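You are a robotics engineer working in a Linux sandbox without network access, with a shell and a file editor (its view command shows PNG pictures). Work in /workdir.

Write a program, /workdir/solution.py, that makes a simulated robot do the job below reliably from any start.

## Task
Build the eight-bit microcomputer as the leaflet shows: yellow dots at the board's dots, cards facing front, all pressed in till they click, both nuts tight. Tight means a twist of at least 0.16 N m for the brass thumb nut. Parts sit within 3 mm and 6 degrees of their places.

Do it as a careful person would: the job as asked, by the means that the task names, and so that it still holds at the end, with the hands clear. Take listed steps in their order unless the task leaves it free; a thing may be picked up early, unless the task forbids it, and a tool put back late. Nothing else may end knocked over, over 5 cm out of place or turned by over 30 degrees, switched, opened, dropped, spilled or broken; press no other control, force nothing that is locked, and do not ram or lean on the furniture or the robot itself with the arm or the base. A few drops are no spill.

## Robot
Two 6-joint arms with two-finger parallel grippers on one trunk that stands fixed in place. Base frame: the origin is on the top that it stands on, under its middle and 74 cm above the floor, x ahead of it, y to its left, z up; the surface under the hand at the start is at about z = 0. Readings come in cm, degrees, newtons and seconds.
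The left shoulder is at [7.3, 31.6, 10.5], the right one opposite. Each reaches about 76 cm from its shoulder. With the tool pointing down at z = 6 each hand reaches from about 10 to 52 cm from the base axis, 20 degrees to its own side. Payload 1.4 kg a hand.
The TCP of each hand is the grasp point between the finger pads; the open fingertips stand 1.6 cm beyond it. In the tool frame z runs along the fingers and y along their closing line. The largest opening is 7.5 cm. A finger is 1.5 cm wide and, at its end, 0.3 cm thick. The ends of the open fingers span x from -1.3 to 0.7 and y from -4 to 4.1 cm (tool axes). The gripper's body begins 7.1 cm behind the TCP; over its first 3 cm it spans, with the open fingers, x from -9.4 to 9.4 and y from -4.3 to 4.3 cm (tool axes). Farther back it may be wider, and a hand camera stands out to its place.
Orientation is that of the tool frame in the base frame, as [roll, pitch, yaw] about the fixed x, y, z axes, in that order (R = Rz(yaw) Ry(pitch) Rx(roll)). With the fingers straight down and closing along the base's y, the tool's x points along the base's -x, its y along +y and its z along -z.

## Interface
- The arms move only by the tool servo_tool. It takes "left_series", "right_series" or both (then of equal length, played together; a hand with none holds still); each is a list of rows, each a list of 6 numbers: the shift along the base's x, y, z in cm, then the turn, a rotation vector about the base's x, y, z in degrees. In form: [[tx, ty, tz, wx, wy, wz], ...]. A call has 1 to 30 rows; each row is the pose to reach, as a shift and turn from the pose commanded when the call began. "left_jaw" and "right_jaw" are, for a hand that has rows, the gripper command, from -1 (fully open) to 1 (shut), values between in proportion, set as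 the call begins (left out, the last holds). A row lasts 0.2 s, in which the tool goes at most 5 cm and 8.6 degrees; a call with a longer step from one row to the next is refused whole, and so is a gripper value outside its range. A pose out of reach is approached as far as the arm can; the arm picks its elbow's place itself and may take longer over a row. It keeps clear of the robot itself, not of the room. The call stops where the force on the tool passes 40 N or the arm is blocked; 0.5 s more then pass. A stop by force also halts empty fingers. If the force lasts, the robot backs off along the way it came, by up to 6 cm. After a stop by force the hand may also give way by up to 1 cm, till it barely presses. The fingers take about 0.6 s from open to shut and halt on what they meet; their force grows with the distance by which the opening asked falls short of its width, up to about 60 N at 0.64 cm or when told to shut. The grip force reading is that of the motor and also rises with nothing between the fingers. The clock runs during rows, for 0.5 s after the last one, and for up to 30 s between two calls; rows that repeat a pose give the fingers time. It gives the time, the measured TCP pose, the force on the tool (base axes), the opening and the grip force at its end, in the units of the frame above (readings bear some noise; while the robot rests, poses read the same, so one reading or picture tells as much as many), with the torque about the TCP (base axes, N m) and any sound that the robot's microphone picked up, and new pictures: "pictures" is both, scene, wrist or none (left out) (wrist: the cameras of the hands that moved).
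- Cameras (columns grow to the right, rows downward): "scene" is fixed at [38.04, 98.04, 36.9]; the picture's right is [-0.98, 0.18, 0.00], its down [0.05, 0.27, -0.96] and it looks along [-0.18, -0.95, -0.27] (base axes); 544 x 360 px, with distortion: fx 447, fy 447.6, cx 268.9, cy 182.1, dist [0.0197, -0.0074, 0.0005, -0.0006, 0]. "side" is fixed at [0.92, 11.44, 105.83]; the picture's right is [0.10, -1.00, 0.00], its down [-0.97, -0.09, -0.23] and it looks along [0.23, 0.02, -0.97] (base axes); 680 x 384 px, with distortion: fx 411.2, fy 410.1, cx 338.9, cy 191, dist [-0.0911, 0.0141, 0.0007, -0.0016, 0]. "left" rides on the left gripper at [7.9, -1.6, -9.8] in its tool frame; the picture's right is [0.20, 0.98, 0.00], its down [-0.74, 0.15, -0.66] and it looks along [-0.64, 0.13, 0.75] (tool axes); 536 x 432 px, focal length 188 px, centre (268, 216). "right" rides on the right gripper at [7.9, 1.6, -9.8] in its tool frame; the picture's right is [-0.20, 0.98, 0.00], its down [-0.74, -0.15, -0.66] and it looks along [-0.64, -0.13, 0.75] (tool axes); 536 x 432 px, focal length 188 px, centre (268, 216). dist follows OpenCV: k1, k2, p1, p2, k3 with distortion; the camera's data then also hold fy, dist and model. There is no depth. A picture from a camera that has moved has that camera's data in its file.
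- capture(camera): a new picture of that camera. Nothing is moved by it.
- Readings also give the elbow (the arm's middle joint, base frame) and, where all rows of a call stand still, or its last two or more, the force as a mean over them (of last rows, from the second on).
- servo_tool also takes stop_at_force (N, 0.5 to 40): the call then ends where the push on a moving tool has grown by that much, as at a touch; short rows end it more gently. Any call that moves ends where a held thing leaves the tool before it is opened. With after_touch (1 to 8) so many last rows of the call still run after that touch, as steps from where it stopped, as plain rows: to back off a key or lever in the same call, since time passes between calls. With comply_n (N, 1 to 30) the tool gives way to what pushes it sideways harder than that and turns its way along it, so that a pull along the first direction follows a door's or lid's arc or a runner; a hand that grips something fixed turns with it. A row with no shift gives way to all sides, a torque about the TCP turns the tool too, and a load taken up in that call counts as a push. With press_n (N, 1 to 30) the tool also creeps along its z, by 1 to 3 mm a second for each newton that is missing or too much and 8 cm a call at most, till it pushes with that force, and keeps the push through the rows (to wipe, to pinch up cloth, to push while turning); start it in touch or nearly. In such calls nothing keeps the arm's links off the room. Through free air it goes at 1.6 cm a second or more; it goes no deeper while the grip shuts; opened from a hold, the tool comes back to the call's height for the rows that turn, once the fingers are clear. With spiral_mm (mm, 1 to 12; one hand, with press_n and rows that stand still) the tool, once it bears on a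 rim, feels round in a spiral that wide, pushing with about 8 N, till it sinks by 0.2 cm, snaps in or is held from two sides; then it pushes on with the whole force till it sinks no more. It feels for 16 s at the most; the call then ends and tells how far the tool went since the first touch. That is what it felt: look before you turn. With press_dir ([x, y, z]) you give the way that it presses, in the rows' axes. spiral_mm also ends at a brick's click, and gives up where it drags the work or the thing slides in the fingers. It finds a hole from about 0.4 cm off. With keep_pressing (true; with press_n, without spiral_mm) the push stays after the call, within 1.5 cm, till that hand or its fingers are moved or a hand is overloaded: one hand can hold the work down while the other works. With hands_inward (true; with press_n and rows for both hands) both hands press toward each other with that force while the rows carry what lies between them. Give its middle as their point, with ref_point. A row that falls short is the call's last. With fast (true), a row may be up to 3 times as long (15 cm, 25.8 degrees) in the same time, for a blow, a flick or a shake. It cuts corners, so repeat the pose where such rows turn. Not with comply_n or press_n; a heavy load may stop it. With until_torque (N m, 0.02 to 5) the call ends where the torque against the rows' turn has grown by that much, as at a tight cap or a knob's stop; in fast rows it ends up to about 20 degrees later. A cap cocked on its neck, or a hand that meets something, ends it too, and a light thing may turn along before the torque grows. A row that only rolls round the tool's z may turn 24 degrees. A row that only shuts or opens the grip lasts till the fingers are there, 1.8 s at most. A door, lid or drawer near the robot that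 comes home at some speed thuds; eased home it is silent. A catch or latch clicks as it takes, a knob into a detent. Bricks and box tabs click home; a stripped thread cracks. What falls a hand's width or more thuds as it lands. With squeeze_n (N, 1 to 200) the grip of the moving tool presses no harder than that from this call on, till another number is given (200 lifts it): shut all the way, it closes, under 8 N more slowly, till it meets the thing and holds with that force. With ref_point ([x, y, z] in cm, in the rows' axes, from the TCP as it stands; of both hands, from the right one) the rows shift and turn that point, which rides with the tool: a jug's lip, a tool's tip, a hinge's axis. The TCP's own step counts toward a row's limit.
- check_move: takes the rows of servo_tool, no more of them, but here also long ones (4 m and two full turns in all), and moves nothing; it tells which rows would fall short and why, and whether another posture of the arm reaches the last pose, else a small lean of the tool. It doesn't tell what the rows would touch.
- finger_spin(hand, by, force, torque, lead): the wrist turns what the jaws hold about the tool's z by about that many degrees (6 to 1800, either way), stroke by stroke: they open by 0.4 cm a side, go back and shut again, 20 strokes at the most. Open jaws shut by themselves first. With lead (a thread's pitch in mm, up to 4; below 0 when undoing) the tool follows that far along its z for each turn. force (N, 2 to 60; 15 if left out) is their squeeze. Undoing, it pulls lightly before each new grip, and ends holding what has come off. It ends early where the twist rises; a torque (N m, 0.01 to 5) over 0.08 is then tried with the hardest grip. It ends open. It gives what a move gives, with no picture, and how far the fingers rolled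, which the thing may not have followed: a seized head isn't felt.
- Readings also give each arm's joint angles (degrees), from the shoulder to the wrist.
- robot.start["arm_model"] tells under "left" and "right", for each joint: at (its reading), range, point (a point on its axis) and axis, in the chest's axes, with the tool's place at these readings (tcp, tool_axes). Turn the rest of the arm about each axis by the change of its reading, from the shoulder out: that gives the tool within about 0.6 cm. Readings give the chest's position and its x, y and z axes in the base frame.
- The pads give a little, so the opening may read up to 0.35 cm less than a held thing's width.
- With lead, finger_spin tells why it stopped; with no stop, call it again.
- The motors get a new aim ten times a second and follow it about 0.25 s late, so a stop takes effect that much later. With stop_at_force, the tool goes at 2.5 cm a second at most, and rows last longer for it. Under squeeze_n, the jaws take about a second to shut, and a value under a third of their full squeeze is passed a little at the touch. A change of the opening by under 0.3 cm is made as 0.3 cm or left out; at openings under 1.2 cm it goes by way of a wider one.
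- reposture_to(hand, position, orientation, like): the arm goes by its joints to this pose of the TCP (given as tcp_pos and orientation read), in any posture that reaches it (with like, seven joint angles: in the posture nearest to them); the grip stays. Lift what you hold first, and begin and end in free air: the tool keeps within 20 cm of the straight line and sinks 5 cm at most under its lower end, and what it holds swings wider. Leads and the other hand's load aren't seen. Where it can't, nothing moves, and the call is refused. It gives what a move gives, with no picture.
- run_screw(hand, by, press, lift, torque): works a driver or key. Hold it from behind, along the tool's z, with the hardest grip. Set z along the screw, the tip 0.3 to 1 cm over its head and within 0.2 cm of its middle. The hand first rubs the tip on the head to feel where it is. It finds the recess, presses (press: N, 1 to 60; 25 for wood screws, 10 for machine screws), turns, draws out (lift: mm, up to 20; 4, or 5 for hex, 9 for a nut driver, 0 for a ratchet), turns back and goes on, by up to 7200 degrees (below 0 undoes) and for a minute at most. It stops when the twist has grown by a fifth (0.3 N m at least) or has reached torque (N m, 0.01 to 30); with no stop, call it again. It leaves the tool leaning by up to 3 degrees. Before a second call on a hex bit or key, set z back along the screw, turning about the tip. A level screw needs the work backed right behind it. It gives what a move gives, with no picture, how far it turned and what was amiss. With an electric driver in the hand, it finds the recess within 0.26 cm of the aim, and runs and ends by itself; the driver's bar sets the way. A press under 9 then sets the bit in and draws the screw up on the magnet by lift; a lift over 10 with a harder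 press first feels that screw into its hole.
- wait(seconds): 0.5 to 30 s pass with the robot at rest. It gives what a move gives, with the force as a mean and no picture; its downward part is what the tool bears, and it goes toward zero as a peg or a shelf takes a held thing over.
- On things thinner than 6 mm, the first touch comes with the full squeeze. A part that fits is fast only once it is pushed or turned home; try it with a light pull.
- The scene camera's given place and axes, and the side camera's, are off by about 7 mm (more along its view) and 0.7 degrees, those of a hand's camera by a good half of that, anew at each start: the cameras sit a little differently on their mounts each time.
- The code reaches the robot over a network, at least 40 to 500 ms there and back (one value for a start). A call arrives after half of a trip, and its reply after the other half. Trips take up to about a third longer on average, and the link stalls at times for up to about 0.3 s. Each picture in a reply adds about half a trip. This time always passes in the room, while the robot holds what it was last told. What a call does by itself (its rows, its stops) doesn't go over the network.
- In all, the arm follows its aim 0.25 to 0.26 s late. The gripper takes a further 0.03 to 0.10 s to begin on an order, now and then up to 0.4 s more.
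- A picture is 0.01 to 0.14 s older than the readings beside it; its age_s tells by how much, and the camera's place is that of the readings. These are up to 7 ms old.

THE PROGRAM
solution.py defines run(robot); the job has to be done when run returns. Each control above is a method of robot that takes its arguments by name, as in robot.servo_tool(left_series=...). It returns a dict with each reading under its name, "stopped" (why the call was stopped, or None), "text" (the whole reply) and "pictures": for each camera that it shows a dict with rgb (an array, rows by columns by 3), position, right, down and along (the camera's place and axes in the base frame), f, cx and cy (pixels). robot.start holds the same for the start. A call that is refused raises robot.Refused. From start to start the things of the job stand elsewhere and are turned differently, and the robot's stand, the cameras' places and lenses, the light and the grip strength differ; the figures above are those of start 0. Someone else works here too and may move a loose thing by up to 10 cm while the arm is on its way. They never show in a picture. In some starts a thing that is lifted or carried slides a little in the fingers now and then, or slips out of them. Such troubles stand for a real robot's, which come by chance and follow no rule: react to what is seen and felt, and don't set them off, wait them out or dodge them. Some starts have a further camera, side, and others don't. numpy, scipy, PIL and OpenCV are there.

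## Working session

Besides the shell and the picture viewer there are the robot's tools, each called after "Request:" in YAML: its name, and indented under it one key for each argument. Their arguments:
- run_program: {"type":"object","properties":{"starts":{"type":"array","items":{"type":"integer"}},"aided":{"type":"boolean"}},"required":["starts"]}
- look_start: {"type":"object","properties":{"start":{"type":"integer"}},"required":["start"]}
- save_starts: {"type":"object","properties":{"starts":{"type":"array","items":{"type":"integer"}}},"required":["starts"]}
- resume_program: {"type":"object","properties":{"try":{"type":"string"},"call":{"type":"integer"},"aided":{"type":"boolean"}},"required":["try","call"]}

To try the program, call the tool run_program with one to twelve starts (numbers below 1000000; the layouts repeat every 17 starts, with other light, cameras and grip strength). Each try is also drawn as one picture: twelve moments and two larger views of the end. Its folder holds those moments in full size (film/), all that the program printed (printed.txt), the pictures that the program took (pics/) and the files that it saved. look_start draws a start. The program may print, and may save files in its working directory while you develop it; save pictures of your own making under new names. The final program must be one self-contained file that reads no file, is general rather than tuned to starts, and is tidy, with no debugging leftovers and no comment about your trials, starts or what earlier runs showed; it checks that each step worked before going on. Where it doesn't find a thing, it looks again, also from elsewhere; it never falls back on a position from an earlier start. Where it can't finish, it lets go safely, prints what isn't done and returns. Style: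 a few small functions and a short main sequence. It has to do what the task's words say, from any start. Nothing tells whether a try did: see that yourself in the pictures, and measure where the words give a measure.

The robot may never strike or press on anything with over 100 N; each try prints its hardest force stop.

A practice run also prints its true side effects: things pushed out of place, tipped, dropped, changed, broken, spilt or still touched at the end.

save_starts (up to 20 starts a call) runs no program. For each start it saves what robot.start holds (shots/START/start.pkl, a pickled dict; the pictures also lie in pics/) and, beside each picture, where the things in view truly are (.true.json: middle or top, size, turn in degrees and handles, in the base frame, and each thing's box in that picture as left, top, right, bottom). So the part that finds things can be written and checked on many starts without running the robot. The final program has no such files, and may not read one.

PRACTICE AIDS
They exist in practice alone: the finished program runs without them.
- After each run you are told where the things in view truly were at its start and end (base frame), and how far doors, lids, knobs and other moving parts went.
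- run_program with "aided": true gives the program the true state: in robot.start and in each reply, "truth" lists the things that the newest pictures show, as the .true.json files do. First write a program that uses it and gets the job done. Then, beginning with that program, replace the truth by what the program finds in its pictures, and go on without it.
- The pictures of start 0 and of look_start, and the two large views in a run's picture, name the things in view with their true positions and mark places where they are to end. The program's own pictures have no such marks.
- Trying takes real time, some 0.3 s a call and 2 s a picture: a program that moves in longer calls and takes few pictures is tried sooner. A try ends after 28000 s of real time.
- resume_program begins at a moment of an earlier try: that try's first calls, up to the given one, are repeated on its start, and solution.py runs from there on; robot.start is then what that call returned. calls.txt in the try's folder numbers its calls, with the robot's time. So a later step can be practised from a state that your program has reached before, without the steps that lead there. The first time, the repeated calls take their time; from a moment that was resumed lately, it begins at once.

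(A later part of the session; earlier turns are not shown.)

```bash
cd /workdir; cat src/d_arm.py; cat src/e_bench.py
```

```text
# ---------------------------------------------------------------- the arms

SHOULDERS = {"left": np.array([6, 30, 10.5]), "right": np.array([6, -30, 10.5])}
MOUNTS = {"left": pose([7.9, -1.6, -9.8], [-34.37, -27.97, 74.67]),
          "right": pose([7.9, 1.6, -9.8], [-29.58, -36.22, 96.78])}
LINKS = np.array([[2, 0, 0], [0, 0, 26.4], [-6, 0, 24.5], [0, 0, 7.4], [0, 0, 0], [4.4, 16.63, 0]])
AXES, FLANGE = np.eye(3)[[2, 1, 1, 1, 0, 1]], pose(turn=[-90, 0, 0])
LOWEST, HIGHEST = np.array([-140, -88, 22, -88, 15, -118]), np.array([140, 118, 175, 88, 165, 118])
# How far a joint trails its command by friction, either way, and by weight; its stiffness in N cm a degree.
FRICTION, DROOP = np.array([0.48, 1.35, 0.85, 0.7, 0.65, 0.8]), np.array([0, 0, -0.5, -0.15, 0, 0])
STIFFNESS = np.radians([8000, 8000, 8000, 1000, 1000, 1000])


def chain(side, q):
    """The frames of the six joints and of the tool."""
    frames = [pose(SHOULDERS[side])]
    for axis, link, angle in zip(AXES, LINKS, q):
        frames.append(frames[-1] @ pose(turn=axis * angle) @ pose(link))
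    return frames[:6] + [frames[6] @ FLANGE]


def joints_for(side, T):
    """The joint angles for tool poses."""
    wrist = T[..., :3, :] @ [-4.4, 0, -16.63, 1] - SHOULDERS[side]
    swing = np.arctan2(wrist[..., 1], wrist[..., 0])
    back = Rotation.from_rotvec(-swing.reshape(-1, 1) * AXES[0]).as_matrix().reshape(*swing.shape, 3, 3)
    M = back @ T[..., :3, :3] @ FLANGE[:3, :3].T
    pitch = np.arctan2(-M[..., 0, 1], -M[..., 2, 1]) + np.pi
    r, z = norm(wrist[..., :2], axis=-1) - 2 - 7.4 * np.sin(pitch), wrist[..., 2] - 7.4 * np.cos(pitch)
    upper, fore = 26.4, np.hypot(6, 24.5)
    bend = np.arccos(np.clip((r * r + z * z - upper ** 2 - fore ** 2) / (2 * upper * fore), -1, 1))
    shoulder = np.arctan2(r, z) - np.arctan2(fore * np.sin(bend), upper + fore * np.cos(bend))
    elbow = bend + np.arctan2(6, 24.5)
    return np.degrees(np.stack([swing, shoulder, elbow, pitch - shoulder - elbow, np.arccos(np.clip(M[..., 1, 1], -1, 1)),
                                np.arctan2(M[..., 1, 0], -M[..., 1, 2])], -1))


def room(q):
    """How far joint angles stay inside their limits."""
    return (np.minimum(q - LOWEST, HIGHEST - q) / [1, 1, 2, 1, 1, 1]).min(-1)


def levers(side, q, point):
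    """Each joint's torque for a downward unit force at a point of the tool."""
    *joints, tool = chain(side, q)
    return np.array([-np.cross(T[:3, :3] @ axis, apply(tool, point) - T[:3, 3])[2] for T, axis in zip(joints, AXES)])


def fingers(gap, bulk=0.0):
    def ring(s, x0, x1, y0, y1, z):
        return np.array([[x, s * (gap / 2 + y), z] for x, y in ((x0, y0), (x1, y0), (x1, y1), (x0, y1))])[::s]
    return [(ring(s, -4.5, 0.61 + bulk / 5, 0.18, 1.31 + bulk, -3), ring(s, -0.56, 0.71, -0.02, 0.2, 1.48), FINGER)
            for s in (1, -1)]


def finger_points(gap):
    rings = np.array([low + (high - low) * k for low, high, _ in fingers(gap) for k in (-0.5, 0, 0.35, 0.7, 1)])
    heels = grid([-9.4, -7], np.outer([1, -1], [gap / 2, gap / 2 + 2.3]).ravel(), [-4.5])
    return np.vstack([*rings, *(rings + np.roll(rings, 1, 1)) / 2, heels])


class Arm:
    """One arm with its camera. Its pose is what the readings tell, set right by the errors learnt so far."""

    def __init__(self, robot, side, errors):
        self.robot, self.side, self.mount = robot, side, MOUNTS[side]
        self.errors, self.bias = errors, np.zeros(6)
        self.held, self.work, self.gain = None, None, np.float32(1)
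        self.note(robot.start)
        self.aim, self.astray = self.read, False

    def note(self, reply):
        T = pose(reply[self.side + "_tcp_pos"])
        T[:3, :3] = Rotation.from_euler("xyz", reply[self.side + "_orientation"], degrees=True).as_matrix()
        self.read, self.gap = joints_for(self.side, T), reply[self.side + "_finger_gap"]
        self.force, self.twist = reply[self.side + "_ft_force"][2], reply[self.side + "_wrist_torque"][2]
        self.listen(reply)

    def listen(self, reply):
        """A click tells that the part at work has gone home, a pop that it has come out again."""
        heard = reply["text"].partition("heard:")[2]
        if self.work and self.work.clicks and re.search("snap|click|pop", heard):
            self.work.fast = "pop" not in heard

    def skew(self, q, errors):
        """True joint angles less their readings: offsets, and sag under the hand's weight."""
        return errors[:6] + np.r_[0, errors[6:], 0] * levers(self.side, q, [-4.4, 0, -13]) / 30

    @property
    def pose(self):
        return self.tool_at(self.read)

    @property
    def camera(self):
        return self.pose @ self.mount

    def tool_at(self, q):
        return chain(self.side, q + self.skew(q, self.errors))[-1]

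    def solve(self, T):
        """The joint readings at which the tool truly has this pose."""
        q = joints_for(self.side, T)
        return q - self.skew(q - self.skew(q, self.errors), self.errors)

    def strain(self, T, lift):
        """What it costs to work at these tool poses and lift from them; endless where it can't be done."""
        spare = np.minimum(*(room(joints_for(self.side, up(z) @ T) - self.errors[:6]) for z in (0, lift)))
        return np.where(spare > 3, np.maximum(10 - spare, 0) ** 2 * 0.6, np.inf)

    def series(self, aims):
        """The rows that take the command on through these joint readings."""
        now, *poses = (chain(self.side, q)[-1] for q in [self.aim, *aims])
        rows = [np.zeros(6)]
        for T in poses:
            turn = split(T @ inv(now))[3:]
            turn = min((turn, turn - 360 * unit(turn)), key=lambda way: norm(way - rows[-1][3:]))
            rows.append(np.r_[T[:3, 3] - now[:3, 3], turn])
        return {self.side + "_series": np.array(rows[1:]).tolist()}

    def hindrance(self, T):
        """What it costs that the robot's body or a joint's end is near at a tool pose; endless where it is in the way."""
        shifts = [(0, 0, -0.6)] + [(x, y, z) for z in (-1.3, 2) for x, y in ((1, 0), (0, 1), (-1, 0), (0, -1))]
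        near = [self.solve(pose(shift) @ T) + DROOP for shift in shifts]
        aims = [*np.linspace(self.aim, self.solve(up(4) @ T), 7)[1:], *near]
        text = self.robot.check_move(**self.series(np.clip(aims, LOWEST + 1, HIGHEST - 1)))["text"]
        short = [int(row) for rows in re.findall(r"short: row ([\d, ]+)", text) for row in rows.split(",")]
        return np.inf if 7 in short else 9 * (sum(row > 5 for row in short) + np.sum(room(np.array(near)) < 2))

    def play(self, aims, **options):
        """Commands these joint readings, one to a row."""
        aims, text = np.clip(aims, LOWEST + 0.3, HIGHEST - 0.3), ""
        for batch in np.split(aims, range(24, len(aims), 24)):
            reply = self.robot.servo_tool(**self.series(batch), **options)
            self.aim, text = batch[-1], text + reply["text"]
            self.note(reply)
            if reply["stopped"]:
                self.aim, self.astray = self.read, True
                if "until_torque" in options and "torque" in reply["stopped"]:
                    return
                raise (Slip if "left the tool" in reply["stopped"] else Setback)("the %s arm was %s" % (self.side, reply["stopped"]))
            if self.held and self.gap < self.held.width - 0.4:
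                raise Slip("the %s slipped out" % self.held.name)
        if "out of reach" in text:
            raise OutOfReach("the %s arm fell short" % self.side)

    def resync(self):
        """Makes the commanded pose known again; for free air only."""
        T = chain(self.side, self.read)[-1]
        angles = Rotation.from_matrix(T[:3, :3]).as_euler("xyz", degrees=True)
        with suppress(self.robot.Refused):
            reply = self.robot.reposture_to(hand=self.side, position=T[:3, 3].tolist(), orientation=angles.tolist())
            self.aim, self.astray, self.bias = self.read, False, np.zeros(6)
            self.note(reply)

    def between(self, a, b, pace):
        A, B = chain(self.side, a)[-1], chain(self.side, b)[-1]
        count = int(max(norm(B[:3, 3] - A[:3, 3]) * 1.2 / pace, np.abs(b - a).max() / pace / 1.5,
                        norm(split(B @ inv(A))[3:]) / pace / 1.5)) + 1
        return list(np.linspace(a, b, count + 1)[1:])

    def follow(self, path, pace=3, press=0, **options):
        """Moves through joint readings, with the command ahead of each joint by its friction; it may press down meanwhile."""
        last, lead, aims = self.read, self.aim - self.read - DROOP, [self.aim]
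        for goal in path:
            for q in self.between(last, goal, pace):
                lead = np.clip(lead + 10 * (q - last), -FRICTION, FRICTION)
                aims += self.between(aims[-1], q + DROOP + lead + press * levers(self.side, q, FINGERTIP) / STIFFNESS, 3.6)
                last = q
        self.play(aims[1:] + aims[-1:], **options)

    def travel(self, path):
        """Follows a path through free air, where falling a little short does no harm."""
        try:
            self.follow(path)
        except OutOfReach:
            self.resync()

    def go(self, T, pace=1.5, **options):
        """Moves the tool along a straight line."""
        start = self.pose
        step = split(inv(start) @ T)
        count = int(max(norm(step[:3]), norm(step[3:]) / 3) / pace) + 1
        self.follow([self.solve(start @ pose(step[:3] * k / count, step[3:] * k / count))
                     for k in range(1, count + 1)], pace, **options)

    def downward(self, T):
        return self.solve(up(-0.5) @ T) - self.solve(up(0.5) @ T)

    def settle(self, T, point, within):
        """Brings a point of the tool exactly to its place at T, by short run-ups from above."""
        goal, down = self.solve(T), self.downward(T)
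        way = np.where(down < 0, -1, 1)
        for attempt in range(10):
            miss = apply(self.pose, point) - apply(T, point)
            if attempt and norm(miss * [1, 1, 0.4]) < within * (1 + attempt / 10) and norm(split(inv(T) @ self.pose)[3:]) < 1:
                break
            if attempt:
                self.bias = self.bias + np.clip((goal - self.read) / min(attempt, 2), -1.5, 1.5)
            if np.abs(self.bias).max() > 3:
                self.bias = np.zeros(6)
                raise Setback("something is in the %s arm's way" % self.side)
            end = goal + DROOP + way * FRICTION + self.bias
            back = end - way * (2 * FRICTION + 0.7) - 0.3 * down
            self.play(self.between(self.aim, back, 2) + list(np.linspace(back, end, 5)) + [end])

    def lower(self, depth):
        """Goes on straight down from a settled pose; what it meets is pressed only lightly."""
        end = self.aim + self.solve(up(-depth) @ self.pose) - self.read
        self.play(list(np.linspace(self.aim, end, int(depth / 0.25) + 2)[1:]) + [end])

    def push(self, force, point=FINGERTIP):
        """Presses straight down on what the tool touches, with nothing to the sides; 0 lets the arm go slack."""
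        torque = force * levers(self.side, self.read, point)
        end = self.read + DROOP + torque / STIFFNESS + (force > 0) * np.clip(self.downward(self.pose) * 5, -1, 1) * FRICTION
        self.play(self.between(self.aim, end, 0.7) + [end])

    def jaws(self, gap, squeeze=200):
        self.play([self.aim] * (7 if gap == 0 else 4), squeeze_n=squeeze, **{self.side + "_jaw": 1 - min(gap, 7.5) / 3.75})

    def snap(self):
        reply = self.robot.capture(camera=self.side)
        self.image = reply["pictures"][self.side]["rgb"] * self.gain
        self.listen(reply)

    def hidden(self, solids=()):
        """The pixels that the hand, and these solids in its frame, cover."""
        mask = np.zeros((432, 536), np.uint8)
        mask[FREE_ROWS:] = 1
        for low, high, _ in moved(fingers(self.gap, 0.5) + list(solids), inv(self.mount)):
            cv2.fillConvexPoly(mask, cv2.convexHull(pixels(np.vstack([low, high])).round().astype(np.int32)), 1)
        return cv2.dilate(mask, np.ones((5, 5), np.uint8))

    def calibrate(self, views):
        """Learns the camera's colour cast from the blue table, and its seat from where it shows the fingers."""
        colours = np.array([view.image[:FREE_ROWS:3, ::3] for view in views]).reshape(-1, 3)
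        blueness = (colours[:, 2] + 20) / (colours[:, 0] + 20)
        self.gain = np.float32(TABLE / np.median(colours[blueness > np.percentile(blueness, 75)], 0))
        image = np.mean([view.image for view in views], 0) * self.gain
        model, nothing = Model(fingers(self.gap), 0.15), np.zeros(image.shape[:2], np.uint8)
        fits = [track(image, nothing, model, inv(self.mount) @ flat(x, y), (0.3, 0.3, 0.3, 0.05, 0.05, 0.05), WIDE)
                for x, y in grid(steps(0.6, 0.6), steps(0.6, 0.6))]
        self.mount = inv(max(fits, key=lambda fit: fit[1])[0])
        for view in views:
            view.image, view.mount = view.image * self.gain, self.mount

    def lowest(self):
        """The height of the fingertips' lowest corner."""
        return apply(self.pose, grid([-0.56, 0.71], [-self.gap / 2, self.gap / 2], FINGERTIP[2:]))[:, 2].min()


# ---------------------------------------------------------------- the bench: where things are, and ways between them

HAND = np.vstack([grid(np.linspace(-9.4, 9.4, 9), np.linspace(-4.3, 4.3, 5), [-7.1, -10]),
                  grid([-9.4, -4.4, 1], [-6, 6], [-11, -15]), grid([10.5], [-3, 3], [-9, -12])])
BODY = np.array([[[-9.4, -4.3, -15], [-9.4, -4.3, -7.1]], [[9.4, 4.3, -7.1], [0.7, 4.3, -4.6]]])
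LEAFLET_X = 52  # the leaflet stands beyond this, leaning back
PARKED = {"left": np.array([45, -3, 93, 80, 90, 0.0]), "right": np.array([-45, -3, 93, 80, 90, 0.0])}
# The least quality of a stand's fit, the least worth of a part's, and the quality that is good enough to learn from.
SEEN, FAINT, CLEAR = {"board": 0.22, "tray": 0.17, "rack": 0.15}, {"chip": 0.11, "card": 0.13, "nut": 0.11, "bar": 0.12}, 0.28
Fit = namedtuple("Fit", "worth quality pose")


def best(fits):
    return max(fits, key=lambda fit: fit.worth, default=Fit(0, 0, None))


class Bench:
    """The arms and the things of the job."""

    def __init__(self, robot):
        # A Kalman filter's state: ten errors of each arm, then x, y and yaw of each stand.
        self.state, self.robot = np.zeros(29), robot
        self.spread = np.diag(np.array(([2.5] * 6 + [1, 1, 3, 3]) * 2 + [30] * 9) ** 2.0)
        self.arms = [Arm(robot, side, self.state[10 * k:10 * k + 10]) for k, side in enumerate(SHOULDERS)]
        self.board, self.tray, self.parts = make_board(), make_tray(), make_parts()
        self.rack = Rack([part for part in self.parts if part.kind == "card"])
        self.stands = [self.board, self.tray, self.rack]

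    def learn(self, arm, stand, seen):
        """Refines an arm's errors from a stand, which lies flat on the table, as its camera saw it."""
        a, s = 10 * (arm.side == "right") + np.arange(10), 20 + 3 * self.stands.index(stand) + np.arange(3)

        def miss(state):
            tool = chain(arm.side, arm.read + arm.skew(arm.read, state[a]))[-1]
            return split(inv(tool) @ flat(*state[s]) @ inv(arm.mount @ seen))

        T = arm.camera @ seen
        self.spread[s, s] += [0.003, 0.003, 0.02]
        for _ in range(2):
            J = np.zeros((6, 29))
            for k in np.r_[a, s]:
                J[:, k] = (miss(self.state + 0.01 * np.eye(29)[k]) - miss(self.state)) / 0.01
            total = J @ self.spread @ J.T + np.diag([0.2, 0.2, 0.2, 0.6, 0.6, 0.6]) ** 2
            error = miss(self.state)
            if error @ inv(total) @ error < 40 and self.spread[s[0], s[0]] < 100:
                break
            self.state[s], self.spread[s], self.spread[:, s] = [*T[:2, 3], yaw_of(T)], 0, 0
            self.spread[s, s] = 99
        else:
            return
        gain = self.spread @ J.T @ inv(total)
        self.state -= gain @ error
        self.spread -= gain @ J @ self.spread

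    def known(self):
        return [thing for thing in self.stands + self.parts if thing.local is not None]

    def distance(self, points, skip=()):
        """How far points are from the robot's post and shoulders and from all known things but these."""
        shoulders = [np.maximum(norm(points[:, :2] - at[:2], axis=1) - 4.5, points[:, 2] - 15) for at in SHOULDERS.values()]
        things = [thing.distance(points) for thing in self.known() if thing not in skip]
        return np.min([norm(points[:, :2], axis=1) - 2] + shoulders + things, 0)

    def scene(self, thing, T):
        """The model of a thing at T with the parts on it, among the other things."""
        own, others = list(thing.solids), []
        for other in self.known():
            if other.host is thing:
                own += moved(other.solids, other.local)
            elif other is not thing and norm(other.pose[:3, 3] - T[:3, 3]) < 22:
                others += moved(other.solids, inv(T) @ other.pose)
        return Model(own, thing.step, others)

    def sight(self, arm, thing, places, slack, tries=1, ground=TABLE, reaches=WIDE, pivot=np.eye(4)):
        """Fits of a thing to the arm's picture, from those of the places where its colours agree best."""
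        hidden = arm.hidden(moved(arm.held.solids, arm.held.local) if arm.held not in (None, thing) else [])
        poses, fits = inv(arm.camera) @ places, []
        ends = np.hstack([places[:, :2] @ [*corner, 1] for corner in (thing.lows.min(0), thing.highs.max(0))])
        scores = thing.likeness(arm.image, hidden, poses, ground)
        if thing is self.tray:
            scores *= np.mean([part.likeness(arm.image, hidden, poses @ part.local, None, 0.4)
                               for part in self.parts if part.host is thing] or [1], 0)
        for k in promising(scores, ends, tries, 5 * thing.step):
            T, quality = track(arm.image, hidden, self.scene(thing, places[k]), poses[k], slack, reaches, pivot)
            fits.append(Fit(thing.likeness(arm.image, hidden, T[None], ground)[0] * quality ** 0.5, quality, arm.camera @ T))
        return fits

    def see_stand(self, arm, stand, reach=0):
        """Fits a stand to the arm's picture. With reach, it may be that far off, and the arm's errors are learnt."""
        slack, pivot = np.array([0.4, 0.4, 0.3, 0.7, 0.7, 1]) * (4 if reach else 1), inv(stand.pose) @ pose(arm.pose[:3, 3])
        fits = [fit._replace(worth=1.15 * fit.worth) for fit in self.sight(arm, stand, stand.pose[None], slack, pivot=pivot)]
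        for far, tries in ((reach, 3), (0, 1), (1.2, 6), (2.5 * reach, 8)) if reach else ():
            places = around(stand.pose, far, 0.6, steps(1.5 * far, 4))
            fits += self.sight(arm, stand, places, slack, tries, reaches=WIDEST, pivot=pivot)
            fits = [fit for fit in fits if fit.quality > SEEN[stand.name] + 0.08 * (norm((fit.pose - stand.pose)[:3, 3]) > 2)]
            if best(fits).quality > CLEAR:
                break
        fit = best(fits)
        if fit.quality < SEEN[stand.name]:
            return False
        seen = inv(arm.camera) @ fit.pose
        if reach and fit.quality > CLEAR:
            self.learn(arm, stand, seen)
        stand.put(arm.camera @ seen)
        return True

    def see_part(self, arm, part, reach=0, rise=0.003):
        """Fits a part at rest to the arm's picture. It may be off by reach, and by rise in its height."""
        slack, ground = part.slack(rise), {None: TABLE, self.tray: BEIGE}.get(part.host)
        turns = [0] if part.kind == "nut" else steps(5 + 5 * reach, 2 if part.kind == "bar" else 5)
        if reach and part.kind == "chip":
            turns = np.r_[turns, turns + 180]
        reaches = WIDE if reach and part.kind == "bar" else NARROW
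        fits = self.sight(arm, part, part.pose[None], slack, 1, ground, reaches)
        fits += self.sight(arm, part, around(part.pose, reach or 0.45, 0.15, turns), slack, 3, ground, reaches)
        if part.kind in ("chip", "nut"):
            marked = cv2.dilate(yellow(arm.image), np.ones((9, 9), np.uint8))
            fits = [fit for fit in fits if norm(split(inv(part.pose) @ fit.pose) / [1, 1, 1, 9, 9, 9]) < 1.2
                    or sample(marked, pixels(apply(inv(arm.camera) @ fit.pose, [[part.mark]])))]
        fit = best(fit for fit in fits if fit.quality > 0.13)
        if fit.worth > FAINT[part.kind]:
            part.put(fit.pose, part.host)
        return fit.worth > FAINT[part.kind]

    def see_held(self, arm):
        """Fits the held part where it may have slid between the pads. A card, seen edge-on, tells nothing."""
        part, slack = arm.held, (0.3, 0.02, 0.003, 0.03, 0.03, 0.3)
        if part.kind != "card":
            pads = part.pads()
            slides = part.pose @ pads @ flat(steps(1, 0.1), 0) @ inv(pads)
            stays, moves = (best(self.sight(arm, part, places, slack, 2, None, NARROW, pads)) for places in (part.pose[None], slides))
            fit = moves if moves.worth > 1.15 * stays.worth else stays
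            if fit.quality > 0.15:
                part.put(fit.pose, arm)

    def clearance(self, arm, q, gap, skip=()):
        """How far the hand, and what it holds, would stay from everything else at these joint readings."""
        tool = arm.tool_at(q)
        load = [apply(arm.held.local, arm.held.model.points[::5])] if arm.held else []
        points = apply(tool, np.vstack([HAND, finger_points(gap), *load]))
        before_leaflet = (LEAFLET_X + 0.5 * points[:, 2] - points[:, 0])[points[:, 2] > 3]
        peaks = [outside(apply(inv(tool) @ thing.pose, thing.peaks), *BODY).min() for thing in self.known() if thing is not arm.held]
        return min(points[:, 2].min(), points[:len(HAND), 2].min() - 3, before_leaflet.min(),
                   self.distance(points, [arm.held, *skip]).min(), *peaks)

    def rise(self, arm, q, level):
        """A way straight up till the lowest point is at that level, leaning the hand where the wrist ends."""
        tool = arm.tool_at(q)
        foot = (tool @ arm.held.local)[:3, 3] if arm.held else apply(tool, FINGERTIP)
        axis, path, lean = apply(flat(0, 0, q[0]), [0, 1, 0]), [q], 0
        for height in np.linspace(0, level - foot[2], int(max(level - foot[2], 0) / 1.5) + 2)[1:] * (level > foot[2]):
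            for lean in sorted(np.arange(-60, 61, 2), key=lambda a: abs(a - lean)):
                q = arm.solve(up(height) @ pose(foot, axis * lean) @ pose(-foot) @ tool)
                if room(q) > 1.5:
                    path.append(q)
                    break
        return path

    def make_way(self, arm=None):
        """Parks every arm but this one."""
        for other in self.arms:
            if other is not arm and np.abs(other.read - PARKED[other.side]).max() > 8:
                other.travel(self.way(other, PARKED[other.side]))

    def travel(self, arm, goal):
        self.make_way(arm)
        arm.travel(self.way(arm, goal))

    def way(self, arm, goal):
        """The lowest way to joint readings that is clear."""
        ways = []
        enough = min(1.5, *(self.clearance(arm, q, arm.gap) - 0.3 for q in (arm.read, goal)))
        for level in (0, 4, 6.5, 9.5, 12, 15, 19):
            out, home = self.rise(arm, arm.read, level), self.rise(arm, goal, level)[::-1]
            path = out[1:] + arm.between(out[-1], home[0], 2) + home[1:]
            ways.append((min(self.clearance(arm, q, arm.gap) for q in path), path))
            if ways[-1][0] >= enough:
                break
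        clear, path = max(ways, key=lambda way: way[0])
        if clear < min(enough, 0.3):
            raise Setback("no clear way for the %s arm" % arm.side)
        return path
```

```bash
cd /workdir; cat src/h_fitting.py
```

```text
# ---------------------------------------------------------------- fitting

# Where a part is tried in turn, in units of its play: along the way it may slide in the pads, and along their closing line.
FEELING = [(0, 0), (1, 0), (-1, 0), (0, 1), (0, -1), (2, 0), (-2, 0), (1, 1), (-1, -1), (1, -1), (-1, 1), (3, 0), (-3, 0)]


def look_at_board(bench, arm, reach=0, watch=True):
    arm.snap()
    if not bench.see_stand(arm, bench.board, reach) and not bench.see_stand(arm, bench.board, 3):
        raise Setback("the board is not where it was")
    if arm.held and watch:
        bench.see_held(arm)


def offset_from(bench, part, T):
    """Where a part is from a pose on the board."""
    return (inv(bench.board.pose) @ part.pose)[:3, 3] - T[:3, 3]


def land(bench, arm, T, height, within, watch=True):
    """Steers the held part to that height over a pose on the board and lets it down lightly."""
    part = arm.held
    arm.go(bench.board.pose @ up(height + 0.7) @ T @ inv(part.local), 1)
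    look_at_board(bench, arm, 0, watch)
    for _ in range(4):
        arm.settle(bench.board.pose @ up(height) @ T @ inv(part.local), part.local[:3, 3], within / 2)
        look_at_board(bench, arm, 0, watch)
        if norm(offset_from(bench, part, T)[:2]) < within:
            break
    arm.lower(offset_from(bench, part, T)[2] + 0.6)
    arm.push(part.nudge, part.local[:3, 3])
    look_at_board(bench, arm, 0, watch)
    return offset_from(bench, part, T)


def lift(arm, height):
    arm.push(0)
    arm.go(up(height) @ arm.pose, 1)


def gauge(bench, arm, mouth, both_ends):
    """Sets the held part on solid ground beside its seat, which tells how high it sits in the fingers.

    A card that is set on both ends of its slot tells how it leans, too.
    """
    part, errors = arm.held, {}
    rests = {side: pose(np.multiply(part.rest, [side, -np.sign(mouth[1, 3]), 1])) @ mouth for side in (1, -1)}
    costs = {side: arm.hindrance(bench.board.pose @ rest @ inv(part.local)) for side, rest in rests.items()}
    for side in sorted(costs, key=costs.get)[:1 + (both_ends and max(costs.values()) < np.inf)]:
        arm.go(bench.board.pose @ up(1.3 - part.rest[2]) @ rests[side] @ inv(part.local), 1)
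        errors[side] = land(bench, arm, rests[side], 0.6 + 0.4 * both_ends, 0.2)[2]
        if abs(errors[side]) > 0.85 + 0.45 * both_ends:
            raise Setback("the %s sits badly in the fingers" % part.name)
        lift(arm, 1 - part.rest[2] + 0.4 * both_ends)
    error = np.mean(list(errors.values()))
    if len(errors) == 2:
        part.local = part.local @ pose([0, 0, 5.5], [0, np.degrees((errors[1] - errors[-1]) / 4.7), 0]) @ up(-5.5 - error)
    else:
        correct_height(arm, part, -error)


def insert(bench, arm, part, both_ends):
    """Steers the held part over its seat and feels about till it has entered; gives the seat."""
    seat = part.seat @ easiest(bench, arm, part, bench.board.pose @ part.seat, part.depth + 1.5)
    mouth, gauged = up(part.depth) @ seat, None
    hover(bench, arm, bench.board.pose @ mouth @ inv(part.local), 2.5)
    look_at_board(bench, arm, 3)
    for again in [0] + [1] * 7:
        if gauged is None:
            gauge(bench, arm, mouth, both_ends)
            gauged = part.local
        aside = (mouth @ part.pads())[:3, :2] @ FEELING[part.landings % len(FEELING)] * part.play * again
        part.landings += again
        miss = land(bench, arm, pose(aside) @ mouth, 0.3, 0.09, watch=part.kind != "bar")  # its holes blend with the studs
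        slid = max(norm((part.local - gauged)[:3, 3]) - 0.1, 0)
        if part.fast or (miss[2] < -part.entry - slid * (slid > 0.1) and norm(miss[:2]) < 0.45):
            return seat
        gauged = None if slid > 0.1 else gauged
        lift(arm, 0.8 - min(miss[2], 0))
    raise Setback("the %s does not enter" % part.name)


def press_home(arm, part, point, most):
    """Presses harder and harder till it clicks, or the arm feels that much."""
    for force in range(10, most + 8, 3):
        arm.push(force, point)
        if part.fast or arm.force > most:
            break
    arm.push(0)


def press_top(bench, arm, part):
    """Presses on the middle of a part that stands in its seat, with the lower corners of the fingertips."""
    corner = min(([x, 0, FINGERTIP[2]] for x in (-0.56, 0.71)), key=lambda point: apply(arm.pose, point)[2])
    arm.jaws(np.clip(part.width / 2 - 0.4, 0, 1.2))
    for _ in range(3):
        look_at_board(bench, arm)
        above = apply(bench.board.pose @ part.seat, [0, 0, part.top + part.depth + 0.45])
        T = pose(above - apply(arm.pose, corner)) @ arm.pose
        if norm(T[:3, 3] - arm.pose[:3, 3]) < 0.15:
            break
        arm.settle(T, corner, 0.08)
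    arm.lower(1.2)
    press_home(arm, part, corner, 29)
    arm.go(up(1.5) @ arm.pose, 1)
    if not part.fast:
        raise Setback("the %s did not click" % part.name)


def start_thread(arm, part):
    """Turns a nut that rests on its stud, pressing lightly, so that it stays on when the fingers open."""
    axis, path = pose(part.pose[:3, 3]), []
    for T in axis @ flat(0, 0, -np.arange(0, 151, 15)) @ inv(axis) @ arm.pose:
        if room(arm.solve(T)) < 3 or arm.hindrance(T) == np.inf:
            break
        path.append(arm.solve(T))
    part.fast, part.turned = True, 15 * len(path)
    arm.follow(path, press=4)


def strokes(bench, part):
    """The arm, and the tool poses in the board's frame, for the longest clockwise stroke on a nut."""
    options = []
    for arm in bench.arms:
        for tilt in range(-35, 36, 5):
            tools = np.array([part.seat @ hold(0.5, -yaw, tilt) for yaw in range(0, 720, TURN)])
            free = room(joints_for(arm.side, bench.board.pose @ up(0.5) @ tools) - arm.errors[:6]) > 5
            for run in np.split(np.arange(len(free)), np.flatnonzero(~free)):
                if len(run) > 6:
                    options.append((min(len(run), 38) * 0.9 ** (abs(tilt) / 5 + 5 * part.failed[arm]), arm, tools[run[1:38]]))
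    for limit in (1, np.inf):
        for _, arm, tools in sorted(options, key=lambda option: -option[0]):
            if all(hindrance(bench, arm, part, bench.board.pose @ T) < limit for T in [*tools[::6], tools[-1]]):
                return arm, tools
    raise Setback("no arm can turn the %s" % part.name)


def stroke(bench, arm, part, tools):
    """Grips a nut, turns it through the tool poses or till it resists, and opens; true if it resisted."""
    arm.settle(bench.board.pose @ tools[0], FINGERTIP, 0.1)
    look_at_board(bench, arm)
    path = np.array([arm.solve(bench.board.pose @ T) for T in tools])
    arm.follow(path[:1])
    arm.jaws(0, 50)
    part.fast = abs(arm.gap - part.width) < 0.3
    if not part.fast:
        raise Setback("the %s is not on its stud" % part.name)
    with suppress(Slip):
        arm.follow(path[1:], **(dict(press=4, until_torque=0.45) if part.turned < 360 else dict(until_torque=0.25)))
        for q in path[norm(path - arm.read, axis=1).argmin() + 1:]:
            if arm.twist < TIGHT:
                arm.follow([q])
    twist, reached = arm.twist, norm(path - arm.read, axis=1).argmin()
    part.turned += TURN * reached
    arm.push(0)
    arm.jaws(5)
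    if arm.astray:
        arm.resync()
    arm.follow(path[reached::-1])
    return twist >= TIGHT


def tighten(bench, part):
    """Runs a nut down its thread, till it resists with well over the twist that is asked, and does so in a new grip too."""
    arm, tools = strokes(bench, part)
    part.chosen, resisted_at = [arm], -np.inf
    hover(bench, arm, bench.board.pose @ tools[0], 2)
    arm.jaws(5)
    look_at_board(bench, arm, 3)
    for _ in range(2 * THREAD // (TURN * len(tools)) + 5):
        if stroke(bench, arm, part, tools) and part.turned > THREAD:
            if part.turned - resisted_at < 40:
                return arm.go(up(1.8) @ arm.pose, 1)
            resisted_at = part.turned
    raise Setback("the %s does not get tight" % part.name)


def place(bench, arm, part):
    """Puts the held part into its seat and presses it home: through the grip, then from above."""
    seat = insert(bench, arm, part, both_ends=part.kind == "card" and bool(part.failed))
    if part.kind == "bar":
        arm.lower(offset_from(bench, part, seat)[2] + 0.4)
        arm.push(part.nudge, part.local[:3, 3])
        if offset_from(bench, part, seat)[2] > 0.35:
            raise Setback("the bar does not go down")
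    if part.kind == "nut":
        start_thread(arm, part)
    if part.clicks and not part.fast:
        press_home(arm, part, part.local[:3, 3], 15 if part.kind == "chip" else 25)
    if part.kind == "card" and not part.fast and not part.failed:
        raise Setback("the %s may stand askew" % part.name)
    let_go(bench, arm, bench.board)
    part.local = seat
    if part.clicks and not part.fast:
        press_top(bench, arm, part)


def fit(bench, part):
    if not part.fast and part.host not in bench.arms:
        fetch(bench, part)
    if not part.fast:
        place(bench, part.host, part)
    part.host, part.local = bench.board, part.seat
    if part.kind == "nut":
        tighten(bench, part)
    part.done = True


# ---------------------------------------------------------------- the job

def back_off(bench, arm):
    """Frees a hand and lifts it; a part that has slipped from its fingers lies somewhere below."""
    if arm.held and (arm.held.fast or arm.gap < arm.held.width - 0.4):
        arm.held.put(arm.held.pose)
        arm.held = None
    with suppress(OutOfReach):
        if not arm.held and arm.gap < 6:
            arm.jaws(arm.gap + 1.2)
        if arm.lowest() < 14:
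            arm.follow(bench.rise(arm, arm.read, arm.lowest() + 3.5), 1)
    arm.resync()


def by_seat(bench, part):
    """Looks whether a part that was last known near its seat lies in it or close by."""
    last = part.host, part.local
    if norm((part.pose - bench.board.pose @ part.seat)[:2, 3]) < 5:
        view = look_toward(bench, (bench.board.pose @ part.seat)[:3, 3], 17)
        bench.see_stand(view, bench.board, 3)
        part.host, part.local = bench.board, up(0.5 * part.depth) @ part.seat
        seen = bench.see_part(view, part, 1.5, 0.5 * part.depth)
        if part.kind == "nut":
            seen = part.fast = seen and norm((part.local - part.seat)[:2, 3]) < 0.5
        if part.kind == "card":
            part.local = up(0.5 * part.depth) @ part.seat
        if seen:
            return True
    part.host, part.local = last
    return False


def locate(bench, part):
    """Finds a part again that is not where it was thought to be."""
    if part.kind != "chip" and part.host is not bench.rack and by_seat(bench, part):
        return
    if part.kind == "bar":
        part.put(flat(*part.pose[:2, 3], yaw_of(part.pose)))
        find(bench, part)
    elif part.kind == "card":
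        if part.host is None:
            part.host, part.local = part.source
        find(bench, part.host)
    else:
        nearby = part.pose[:3, 3] * [1, 1, 0] + [[0, 0, 0], *grid([-6, 6], [-6, 6], [0])]
        find_loose(bench, [part], [*nearby, *apply(bench.tray.pose, OVER_TRAY[:2])])


def recover(bench, part, attempt):
    """After a setback, finds out again where things are, and has the part ready for a new try."""
    for arm in bench.arms:
        back_off(bench, arm)
    part.failed.update(part.chosen)
    if part.fast:
        part.host, part.local = bench.board, part.seat
        find(bench, bench.board)
    elif part.host in bench.arms:
        find(bench, bench.board)
        if part.source[0] is not bench.board and (part.kind != "card" or attempt == 4):
            set_down(bench, part.host, *part.source)
    else:
        locate(bench, part)


def persist(bench, part):
    """Fits a part, with a few new tries where something goes wrong."""
    for arm in bench.arms:
        arm.work = part
    for attempt in range(10):
        try:
            if attempt:
                recover(bench, part, attempt)
            return fit(bench, part)
        except (Setback, bench.robot.Refused) as setback:
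            last = setback
    raise last


def withdraw(bench):
    """Puts back what is still held and takes both hands clear."""
    for arm in bench.arms:
        back_off(bench, arm)
        if arm.held:
            set_down(bench, arm, *arm.held.source)
    bench.make_way()


def run(robot):
    bench = Bench(robot)
    try:
        survey(bench)
        for part in bench.parts:
            persist(bench, part)
    except (Setback, robot.Refused) as setback:
        print("Stopped: %s. Not fitted: %s." % (setback, ", ".join(part.name for part in bench.parts if not part.done)))
    try:
        withdraw(bench)
    except (Setback, robot.Refused) as setback:
        print("The hands are not parked: %s." % setback)
```

```bash
cd /workdir; sed -n '/^\[6[2-7][0-9]\]/p' runs/039_start194/log.txt | cut -c1-230 | head -80; sed -n '/^\[3[6-9][0-9]\]/p' runs/039_start194/log.txt | cut -c1-230 | head -60
```

```text
[620]     see board  w 0.29 q 0.40  [ 0.12 -0.01 -0.02 -0.25 -0.09  0.27]
[620]     held w 0.29 q 0.40 moved 0.00 rel [ 1.09  0.02  1.39 -0.29] true [ 1.2  -0.04  1.4   0.    1.  ]
[622]    push 10 [-3.7  0.2 14.8] [ 0.04  0.01 -0.08]
[623]     see board  w 0.28 q 0.41  [ 0.14  0.01 -0.13  0.22 -0.24 -0.03]
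[623]     held w 0.28 q 0.41 moved 0.00 rel [ 0.99  0.08  0.69 -0.27] true [1.13 0.08 0.7  0.   0.  ]
[623]   landed [1.2 0.  0.8] miss [-0.21  0.08 -0.11] true [1.13 0.08 0.7  0.   0.  ]
[625]   height 0.11
[627]     see board  w 0.28 q 0.41  [-0.2  -0.14  0.17 -0.11  0.17 -0.25]
[627]     held w 0.28 q 0.41 moved 0.00 rel [ 0.5  -0.15  1.93  0.13] true [ 0.55 -0.18  1.7   0.    2.  ]
[631]    settle 4 [-0.05 -0.    0.05] [ 0.2  -0.15  0.08] bias [ 0.03 -0.85  0.44  0.25  0.16 -0.07]
[632]     see board  w 0.28 q 0.43  [ 0.06  0.12 -0.03 -0.13  0.12  0.32]
[632]     held w 0.28 q 0.43 moved 0.00 rel [-0.09 -0.08  1.18 -0.39] true [ 0.06 -0.06  1.1   0.    1.  ]
[638]    settle 6 [-0.01 -0.03 -0.03] [-0.08  0.22 -0.11] bias [ 0.03 -0.72  0.41  0.26  0.16 -0.03]
[639]     see board  w 0.28 q 0.42  [ 0.03  0.06 -0.03  0.13 -0.   -0.  ]
[639]     held w 0.28 q 0.42 moved 0.00 rel [-0.05 -0.08  1.09  0.11] true [ 0.06 -0.06  1.    0.    0.  ]
[645]    settle 6 [-0.05 -0.03  0.01] [-0.07  0.03 -0.1 ] bias [ 0.07 -0.84  0.39  0.35  0.25 -0.04]
[646]     see board  w 0.29 q 0.43  [-0.04 -0.05  0.02 -0.07 -0.03 -0.03]
[646]     held w 0.29 q 0.43 moved 0.00 rel [-0.01  0.03  1.1   0.13] true [0.08 0.03 1.   0.   0.  ]
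[648]    push 10 [-3.  -0.8 13.2] [ 0.05  0.06 -0.19]
[649]     see board  w 0.29 q 0.43  [ 0.14  0.04 -0.11  0.08 -0.14 -0.01]
[649]     held w 0.29 q 0.43 moved 0.00 rel [-0.05 -0.01  0.56  0.15] true [0.08 0.03 0.5  0.   0.  ]
[649]   landed [0.  0.  0.8] miss [-0.05 -0.01 -0.24] true [0.08 0.03 0.5  0.   0.  ]
[650]    push 10 [-2.   0.7 14.1] [ 0.   -0.02 -0.04]
[651]   !! None ['heard: snap']
[651]    push 13 [-0.6 -0.2 14.1] [ 0.07 -0.03 -0.42]
[653]    opening +1.5
[655] FIT yellow card real 1411 cpu 148
[657]  plan yellow card left tilt 20 [ 88.47  11.75 108.44  74.47  97.77 -29.46] None 1.1s
[659]    opening +2.8
[661]     see rack  w 0.28 q 0.26 3 [-0.16  0.07 -0.17  0.69 -0.08 -0.55]
[662]  grip
[664]     see rack  w 0.26 q 0.25  [ 0.01  0.03 -0.06  0.22 -0.22 -0.2 ]
[665]    settle 1 [ 0.02 -0.21  0.04] [ 0.03  0.18 -0.12] bias [ 0.07 -0.84  0.39  0.35  0.25 -0.04]
[668]    settle 3 [-0.02 -0.06 -0.07] [-0.02 -0.01 -0.02] bias [ 0.12 -0.41  0.09  0.22  0.09  0.04]
[669]     see rack  w 0.23 q 0.24  [-0.06 -0.    0.01  0.51  0.27  0.06]
[671]    grip 0.72 57.5
[674]   drawn 3 slot -8.4 w 0.23 q 0.28 [-0.02  0.07  0.01 -0.22  0.2  -0.28] dist 2.62
[674]  insert
[363]     see board  w 0.24 q 0.41  [ 0.07  0.1   0.13  0.01 -0.16  0.24]
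[363]     held w 0.17 q 0.35 moved 0.02 rel [ 0.07 -0.09  1.04  0.31] true [0.03 0.01 1.03 0.   2.  ]
[368]    settle 5 [ 0.05 -0.01  0.02] [-0.33 -0.2  -0.01] bias [ 0.12 -0.62  0.42 -0.02  0.05  0.11]
[369]     see board  w 0.23 q 0.40  [ 0.04  0.02 -0.02 -0.02  0.04 -0.11]
[369]     held w 0.16 q 0.33 moved 0.01 rel [-0.   -0.02  0.71  0.16] true [-0.07  0.04  0.73  0.    1.  ]
[371]    push 8 [-1.3  0.  11.3] [-0.06 -0.12 -0.14]
[372]     see board  w 0.23 q 0.39  [-0.12 -0.11 -0.11 -0.04  0.12 -0.06]
[372]     held w 0.16 q 0.37 moved 0.06 rel [ 0.02 -0.01  0.09 -0.1 ] true [ 0.05  0.11  0.13 -1.    1.  ]
[372]   landed [0.   0.   0.36] miss [ 0.02 -0.01 -0.27] true [ 0.05  0.11  0.13 -1.    1.  ]
[373]    push 10 [-1.8 -0.2 13.8] [-0.    0.01 -0.06]
[374]    push 13 [ 0.3 -0.6 16.4] [-0.01 -0.1  -0.08]
[376]    opening +2.1
[377]   !! None ['heard: snap']
[378] FIT clock real 1012 cpu 118
[380]  plan clock left tilt 5 [-66.9   31.99  86.8   55.57  83.71 108.57] None 2.5s
[382]    opening +2.8
[384]     see tray  w 0.38 q 0.37 3 [-0.    0.1   0.12  0.19  0.52 -0.26]
[384]     see clock  w 0.36 q 0.31 [-0.01 -0.01 -0.   -1.24]
[385]  grip
[387]     see tray  w 0.33 q 0.35  [-0.03 -0.18  0.04 -0.1  -0.03  0.38]
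[387]     see clock  w 0.32 q 0.26 [ 0.02 -0.12  0.   -5.89]
[391] SETBACK something is in the left arm's way
[391]  recover
[395]  locate
```

View /workdir/runs/039_start194/film.png

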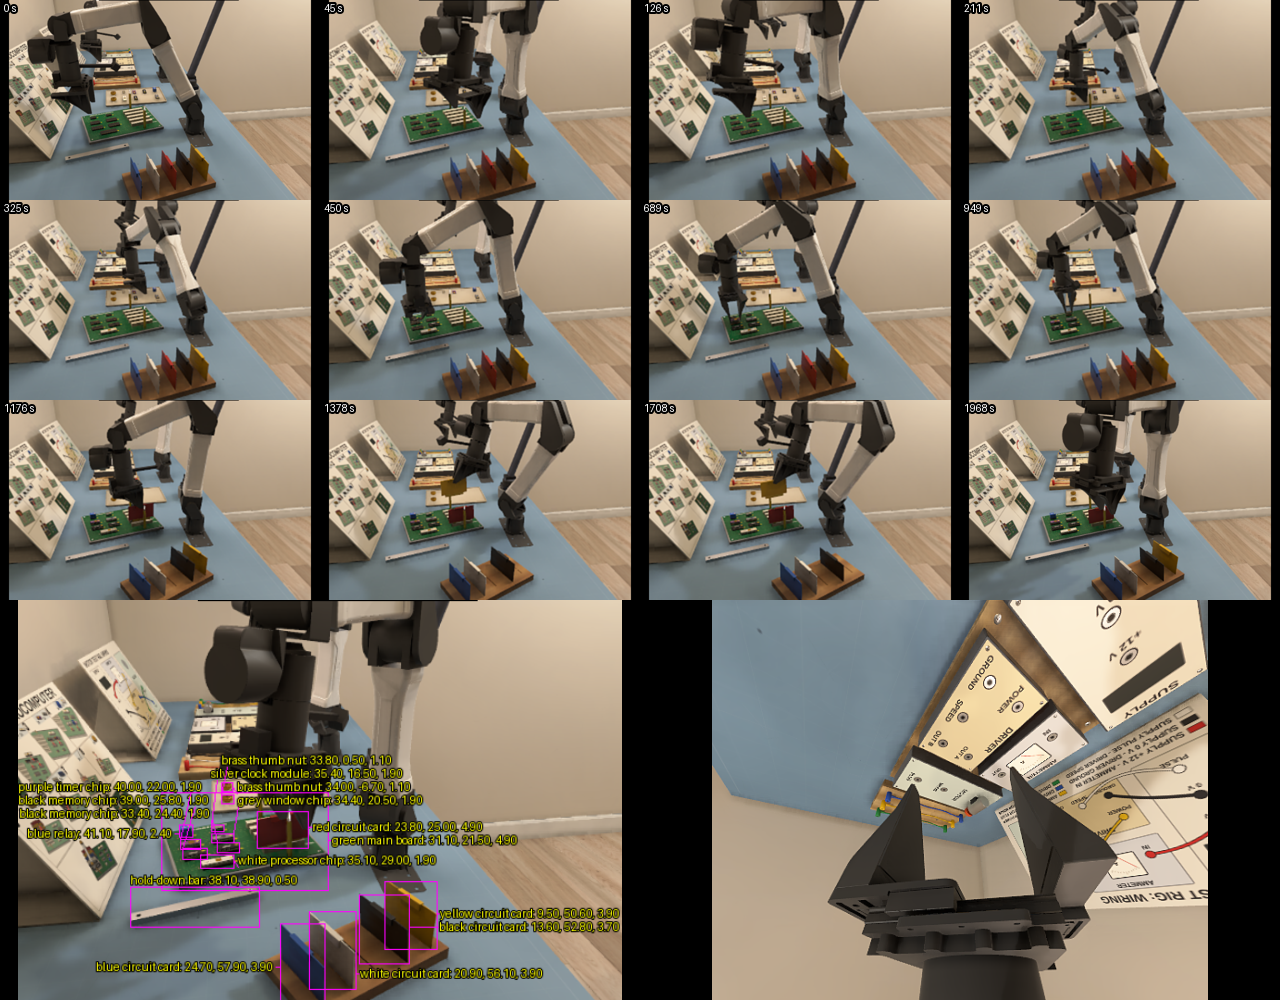

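```bash
cd /workdir; for r in 039_start193:386 039_start202:549 039_start203:430 039_start203:451 039_start203:472 039_start192:1079; do d=${r%%:*}; n=${r##*:}; echo "== $d $n"; grep -n "" runs/$d/log.txt | grep -B9 -A3 "\[$n\] SETBACK" | cut -d: -f2- | cut -c1-220; done
```

```text
== 039_start193 386
[374]     held w 0.25 q 0.44 moved 0.01 rel [-0.33 -0.07  1.07 -0.24] true [-0.3  -0.1   1.03  0.    1.  ]
[376]    push 8 [-2.9  4.1 13.3] [-0.13  0.04 -0.17]
[377]     see board  w 0.24 q 0.46  [ 0.14 -0.   -0.32 -0.56 -0.48 -0.47]
[377]     held w 0.26 q 0.45 moved 0.03 rel [-0.37 -0.11  0.32 -0.37] true [-0.4  -0.1   0.33  0.    1.  ]
[377]   landed [-0.5   0.    0.36] miss [ 0.13 -0.11 -0.04] true [-0.4  -0.1   0.33  0.    1.  ]
[379]   height 0.04
[381]     see board  w 0.27 q 0.48  [-0.01  0.11  0.35  0.5   0.46  0.06]
[381]     held w 0.27 q 0.48 moved 0.02 rel [-0.37  0.07  1.46  0.27] true [-0.4   0.    1.33  0.    2.  ]
[386]   !! None ["left hand out of reach, approached as far as the arm can: row 2 (row 2: the arm would meet the robot's body; short by 0.5 cm and 1.0 degrees)"]
[386] SETBACK the left arm fell short
[386]  recover
[392]   confirm board ['0.27/0.43', '0.09/0.07', '0.14/0.15', '0.12/0.09', '0.10/0.07'] [ 25.72  15.57   0.28   1.09  -1.01 179.65]
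[392]     see board  w 0.31 q 0.43 1 [-0.01  0.01 -0.01  0.04  0.04  0.02]
== 039_start202 549
[541]    hindrance right [ 67.59 -27.31 146.27  59.12 107.05  76.09] inf right hand would fall short: row 7, 9, 10, 11 (row 7: the arm would meet the robot's body; short by 0.7 cm and 0.0 degrees; another posture of the 
[542]  plan relay left tilt 10 [-75.06  51.53  52.58  75.72 101.07 -70.62] None 11.4s
[544]    opening +2.8
[546]     see tray  w 0.41 q 0.45 3 [ 0.04  0.08 -0.1   0.51 -0.12  0.29]
[546]     see relay  w 0.38 q 0.52 [-0.    0.01 -0.   -0.61]
[546]  grip
[548]     see tray  w 0.37 q 0.51  [-0.02 -0.35  0.1  -0.27  0.22  0.27]
[548]     see relay  w 0.36 q 0.49 [-0.01 -0.   -0.    0.57]
[549]   !! None ["left hand out of reach, approached as far as the arm can: row 2 (row 2: the arm would meet the robot's body; short by 0.8 cm and 1.0 degrees)"]
[549] SETBACK the left arm fell short
[549]  recover
[551]   !! stopped in row 2 (left hand): the arm was blocked (arm near the robot's body); the commanded pose is now the measured one ["left hand out of reach, approached as far as the arm can: row 1 (row 1: the arm would
[551] SETBACK in recover the left arm was stopped in row 2 (left hand): the arm was blocked (arm near the robot's body); the commanded pose is now the measured one
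== 039_start203 430
[423]  plan relay right tilt 20 [ -9.06   0.48 132.92  66.14  95.84 -10.4 ] None 2.7s
[424]    opening +2.8
[426]     see tray  w 0.39 q 0.41 3 [ 0.11  0.02 -0.04  0.   -0.25  0.12]
[426]     see relay  w 0.24 q 0.50 [-0.01 -0.01 -0.   -0.74]
[426]  grip
[428]     see tray  w 0.39 q 0.53  [-0.01  0.01  0.    0.12  0.13 -0.12]
[428]     see relay  w 0.20 q 0.35 [-0.02  0.   -0.   -1.37]
[429]    settle 1 [0.05 0.01 0.02] [-0.3   0.12  0.03] bias [-0.19 -0.59  0.24  0.28  0.04 -0.4 ]
[430]   !! None ["right hand out of reach, approached as far as the arm can: row 7 (row 7: the arm would meet the robot's body; short by 0.6 cm and 1.0 degrees)"]
[430] SETBACK the right arm fell short
[430]  recover
[434]  locate
[436]     see tray  w 0.56 q 0.46 3 [ 0.05 -0.03 -0.08  0.34 -0.36  0.24]
== 039_start203 451
[444]  plan relay right tilt 20 [ -7.87   0.46 133.12  66.07  96.46 -10.31] None 2.4s
[445]    opening +2.8
[447]     see tray  w 0.40 q 0.42 3 [-0.13  0.02 -0.01  0.1  -0.1  -0.32]
[447]     see relay  w 0.25 q 0.50 [-0.01 -0.   -0.   -2.93]
[447]  grip
[449]     see tray  w 0.40 q 0.51  [ 0.08 -0.    0.02 -0.07 -0.07 -0.21]
[449]     see relay  w 0.22 q 0.40 [-0.02  0.01  0.    0.05]
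[450]    settle 1 [ 0.18  0.04 -0.11] [-0.37  0.39  0.1 ] bias [0. 0. 0. 0. 0. 0.]
[451]   !! None ["right hand out of reach, approached as far as the arm can: row 7 (row 7: the arm would meet the robot's body; short by 0.5 cm and 1.0 degrees)"]
[451] SETBACK the right arm fell short
[451]  recover
[455]  locate
[457]     see tray  w 0.55 q 0.46 3 [ 0.05  0.05 -0.14  0.41 -0.27  0.29]
== 039_start203 472
[465]  plan relay right tilt 20 [ -8.22   0.63 132.99  66.11  96.4   -9.22] None 2.4s
[466]    opening +2.8
[468]     see tray  w 0.39 q 0.42 3 [-0.12  0.05 -0.02  0.17 -0.05 -0.37]
[468]     see relay  w 0.25 q 0.59 [-0.01  0.   -0.    0.5 ]
[468]  grip
[470]     see tray  w 0.33 q 0.41  [ 0.04  0.01 -0.   -0.11  0.03  0.17]
[470]     see relay  w 0.21 q 0.41 [-0.01  0.    0.   -1.52]
[471]    settle 1 [ 0.12  0.02 -0.09] [-0.11  0.34  0.19] bias [0. 0. 0. 0. 0. 0.]
[472]   !! None ["right hand out of reach, approached as far as the arm can: row 7 (row 7: the arm would meet the robot's body; short by 0.7 cm and 1.0 degrees)"]
[472] SETBACK the right arm fell short
[472]  recover
[476]  locate
[478]     see tray  w 0.56 q 0.44 3 [ 0.04 -0.03 -0.09  0.38 -0.27 -0.13]
== 039_start192 1079
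[1070]    push 2 [2.  9.7 6.6] [ 0.16 -0.06 -0.07]
[1071]     see board  w 0.15 q 0.35  [ 0.06  0.13 -0.03  0.06 -0.19 -0.07]
[1071]     held w 0.26 q 0.42 moved 0.00 rel [   0.06    0.03    0.49 -164.79] true [ 0.01  0.01  0.5  15.    0.  ]
[1071]   landed [0.  0.  0.8] miss [ 0.06  0.03 -0.31] true [ 0.01  0.01  0.5  15.    0.  ]
[1076]    hindrance right [ 82.17  44.22  44.31  69.82 101.82  34.35] 18 right hand would fall short: row 14 (row 14: the arm would meet the other arm; short by 0.9 cm and 2.0 degrees; another posture of the arm reaches 
[1077]    hindrance right [ 83.04  50.92  31.68  80.44 106.82  50.11] 54 right hand would fall short: row 10, 14, 15 (row 10: the arm would meet the other arm; short by 1.3 cm and 0.0 degrees; another posture of the arm 
[1078]    turn 0.14 [ 0.39  4.5  -4.07  4.11  0.46  1.52] 2.26
[1078]   started 90 [ 0.2 -9.1  0.2] 0.14 dz -0.07
[1079]   !! None ['right hand out of reach, approached as far as the arm can: row 1 (row 1: the arm would meet the other arm; short by 0.3 cm and 1.0 degrees)']
[1079] SETBACK the right arm fell short
[1079]  recover
[1083]   !! None ['right hand out of reach, approached as far as the arm can: row 8 (row 8: the arm would meet the other arm; short by 1.0 cm and 2.0 degrees)']
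[1084] SETBACK in recover no clear way for the right arm
```

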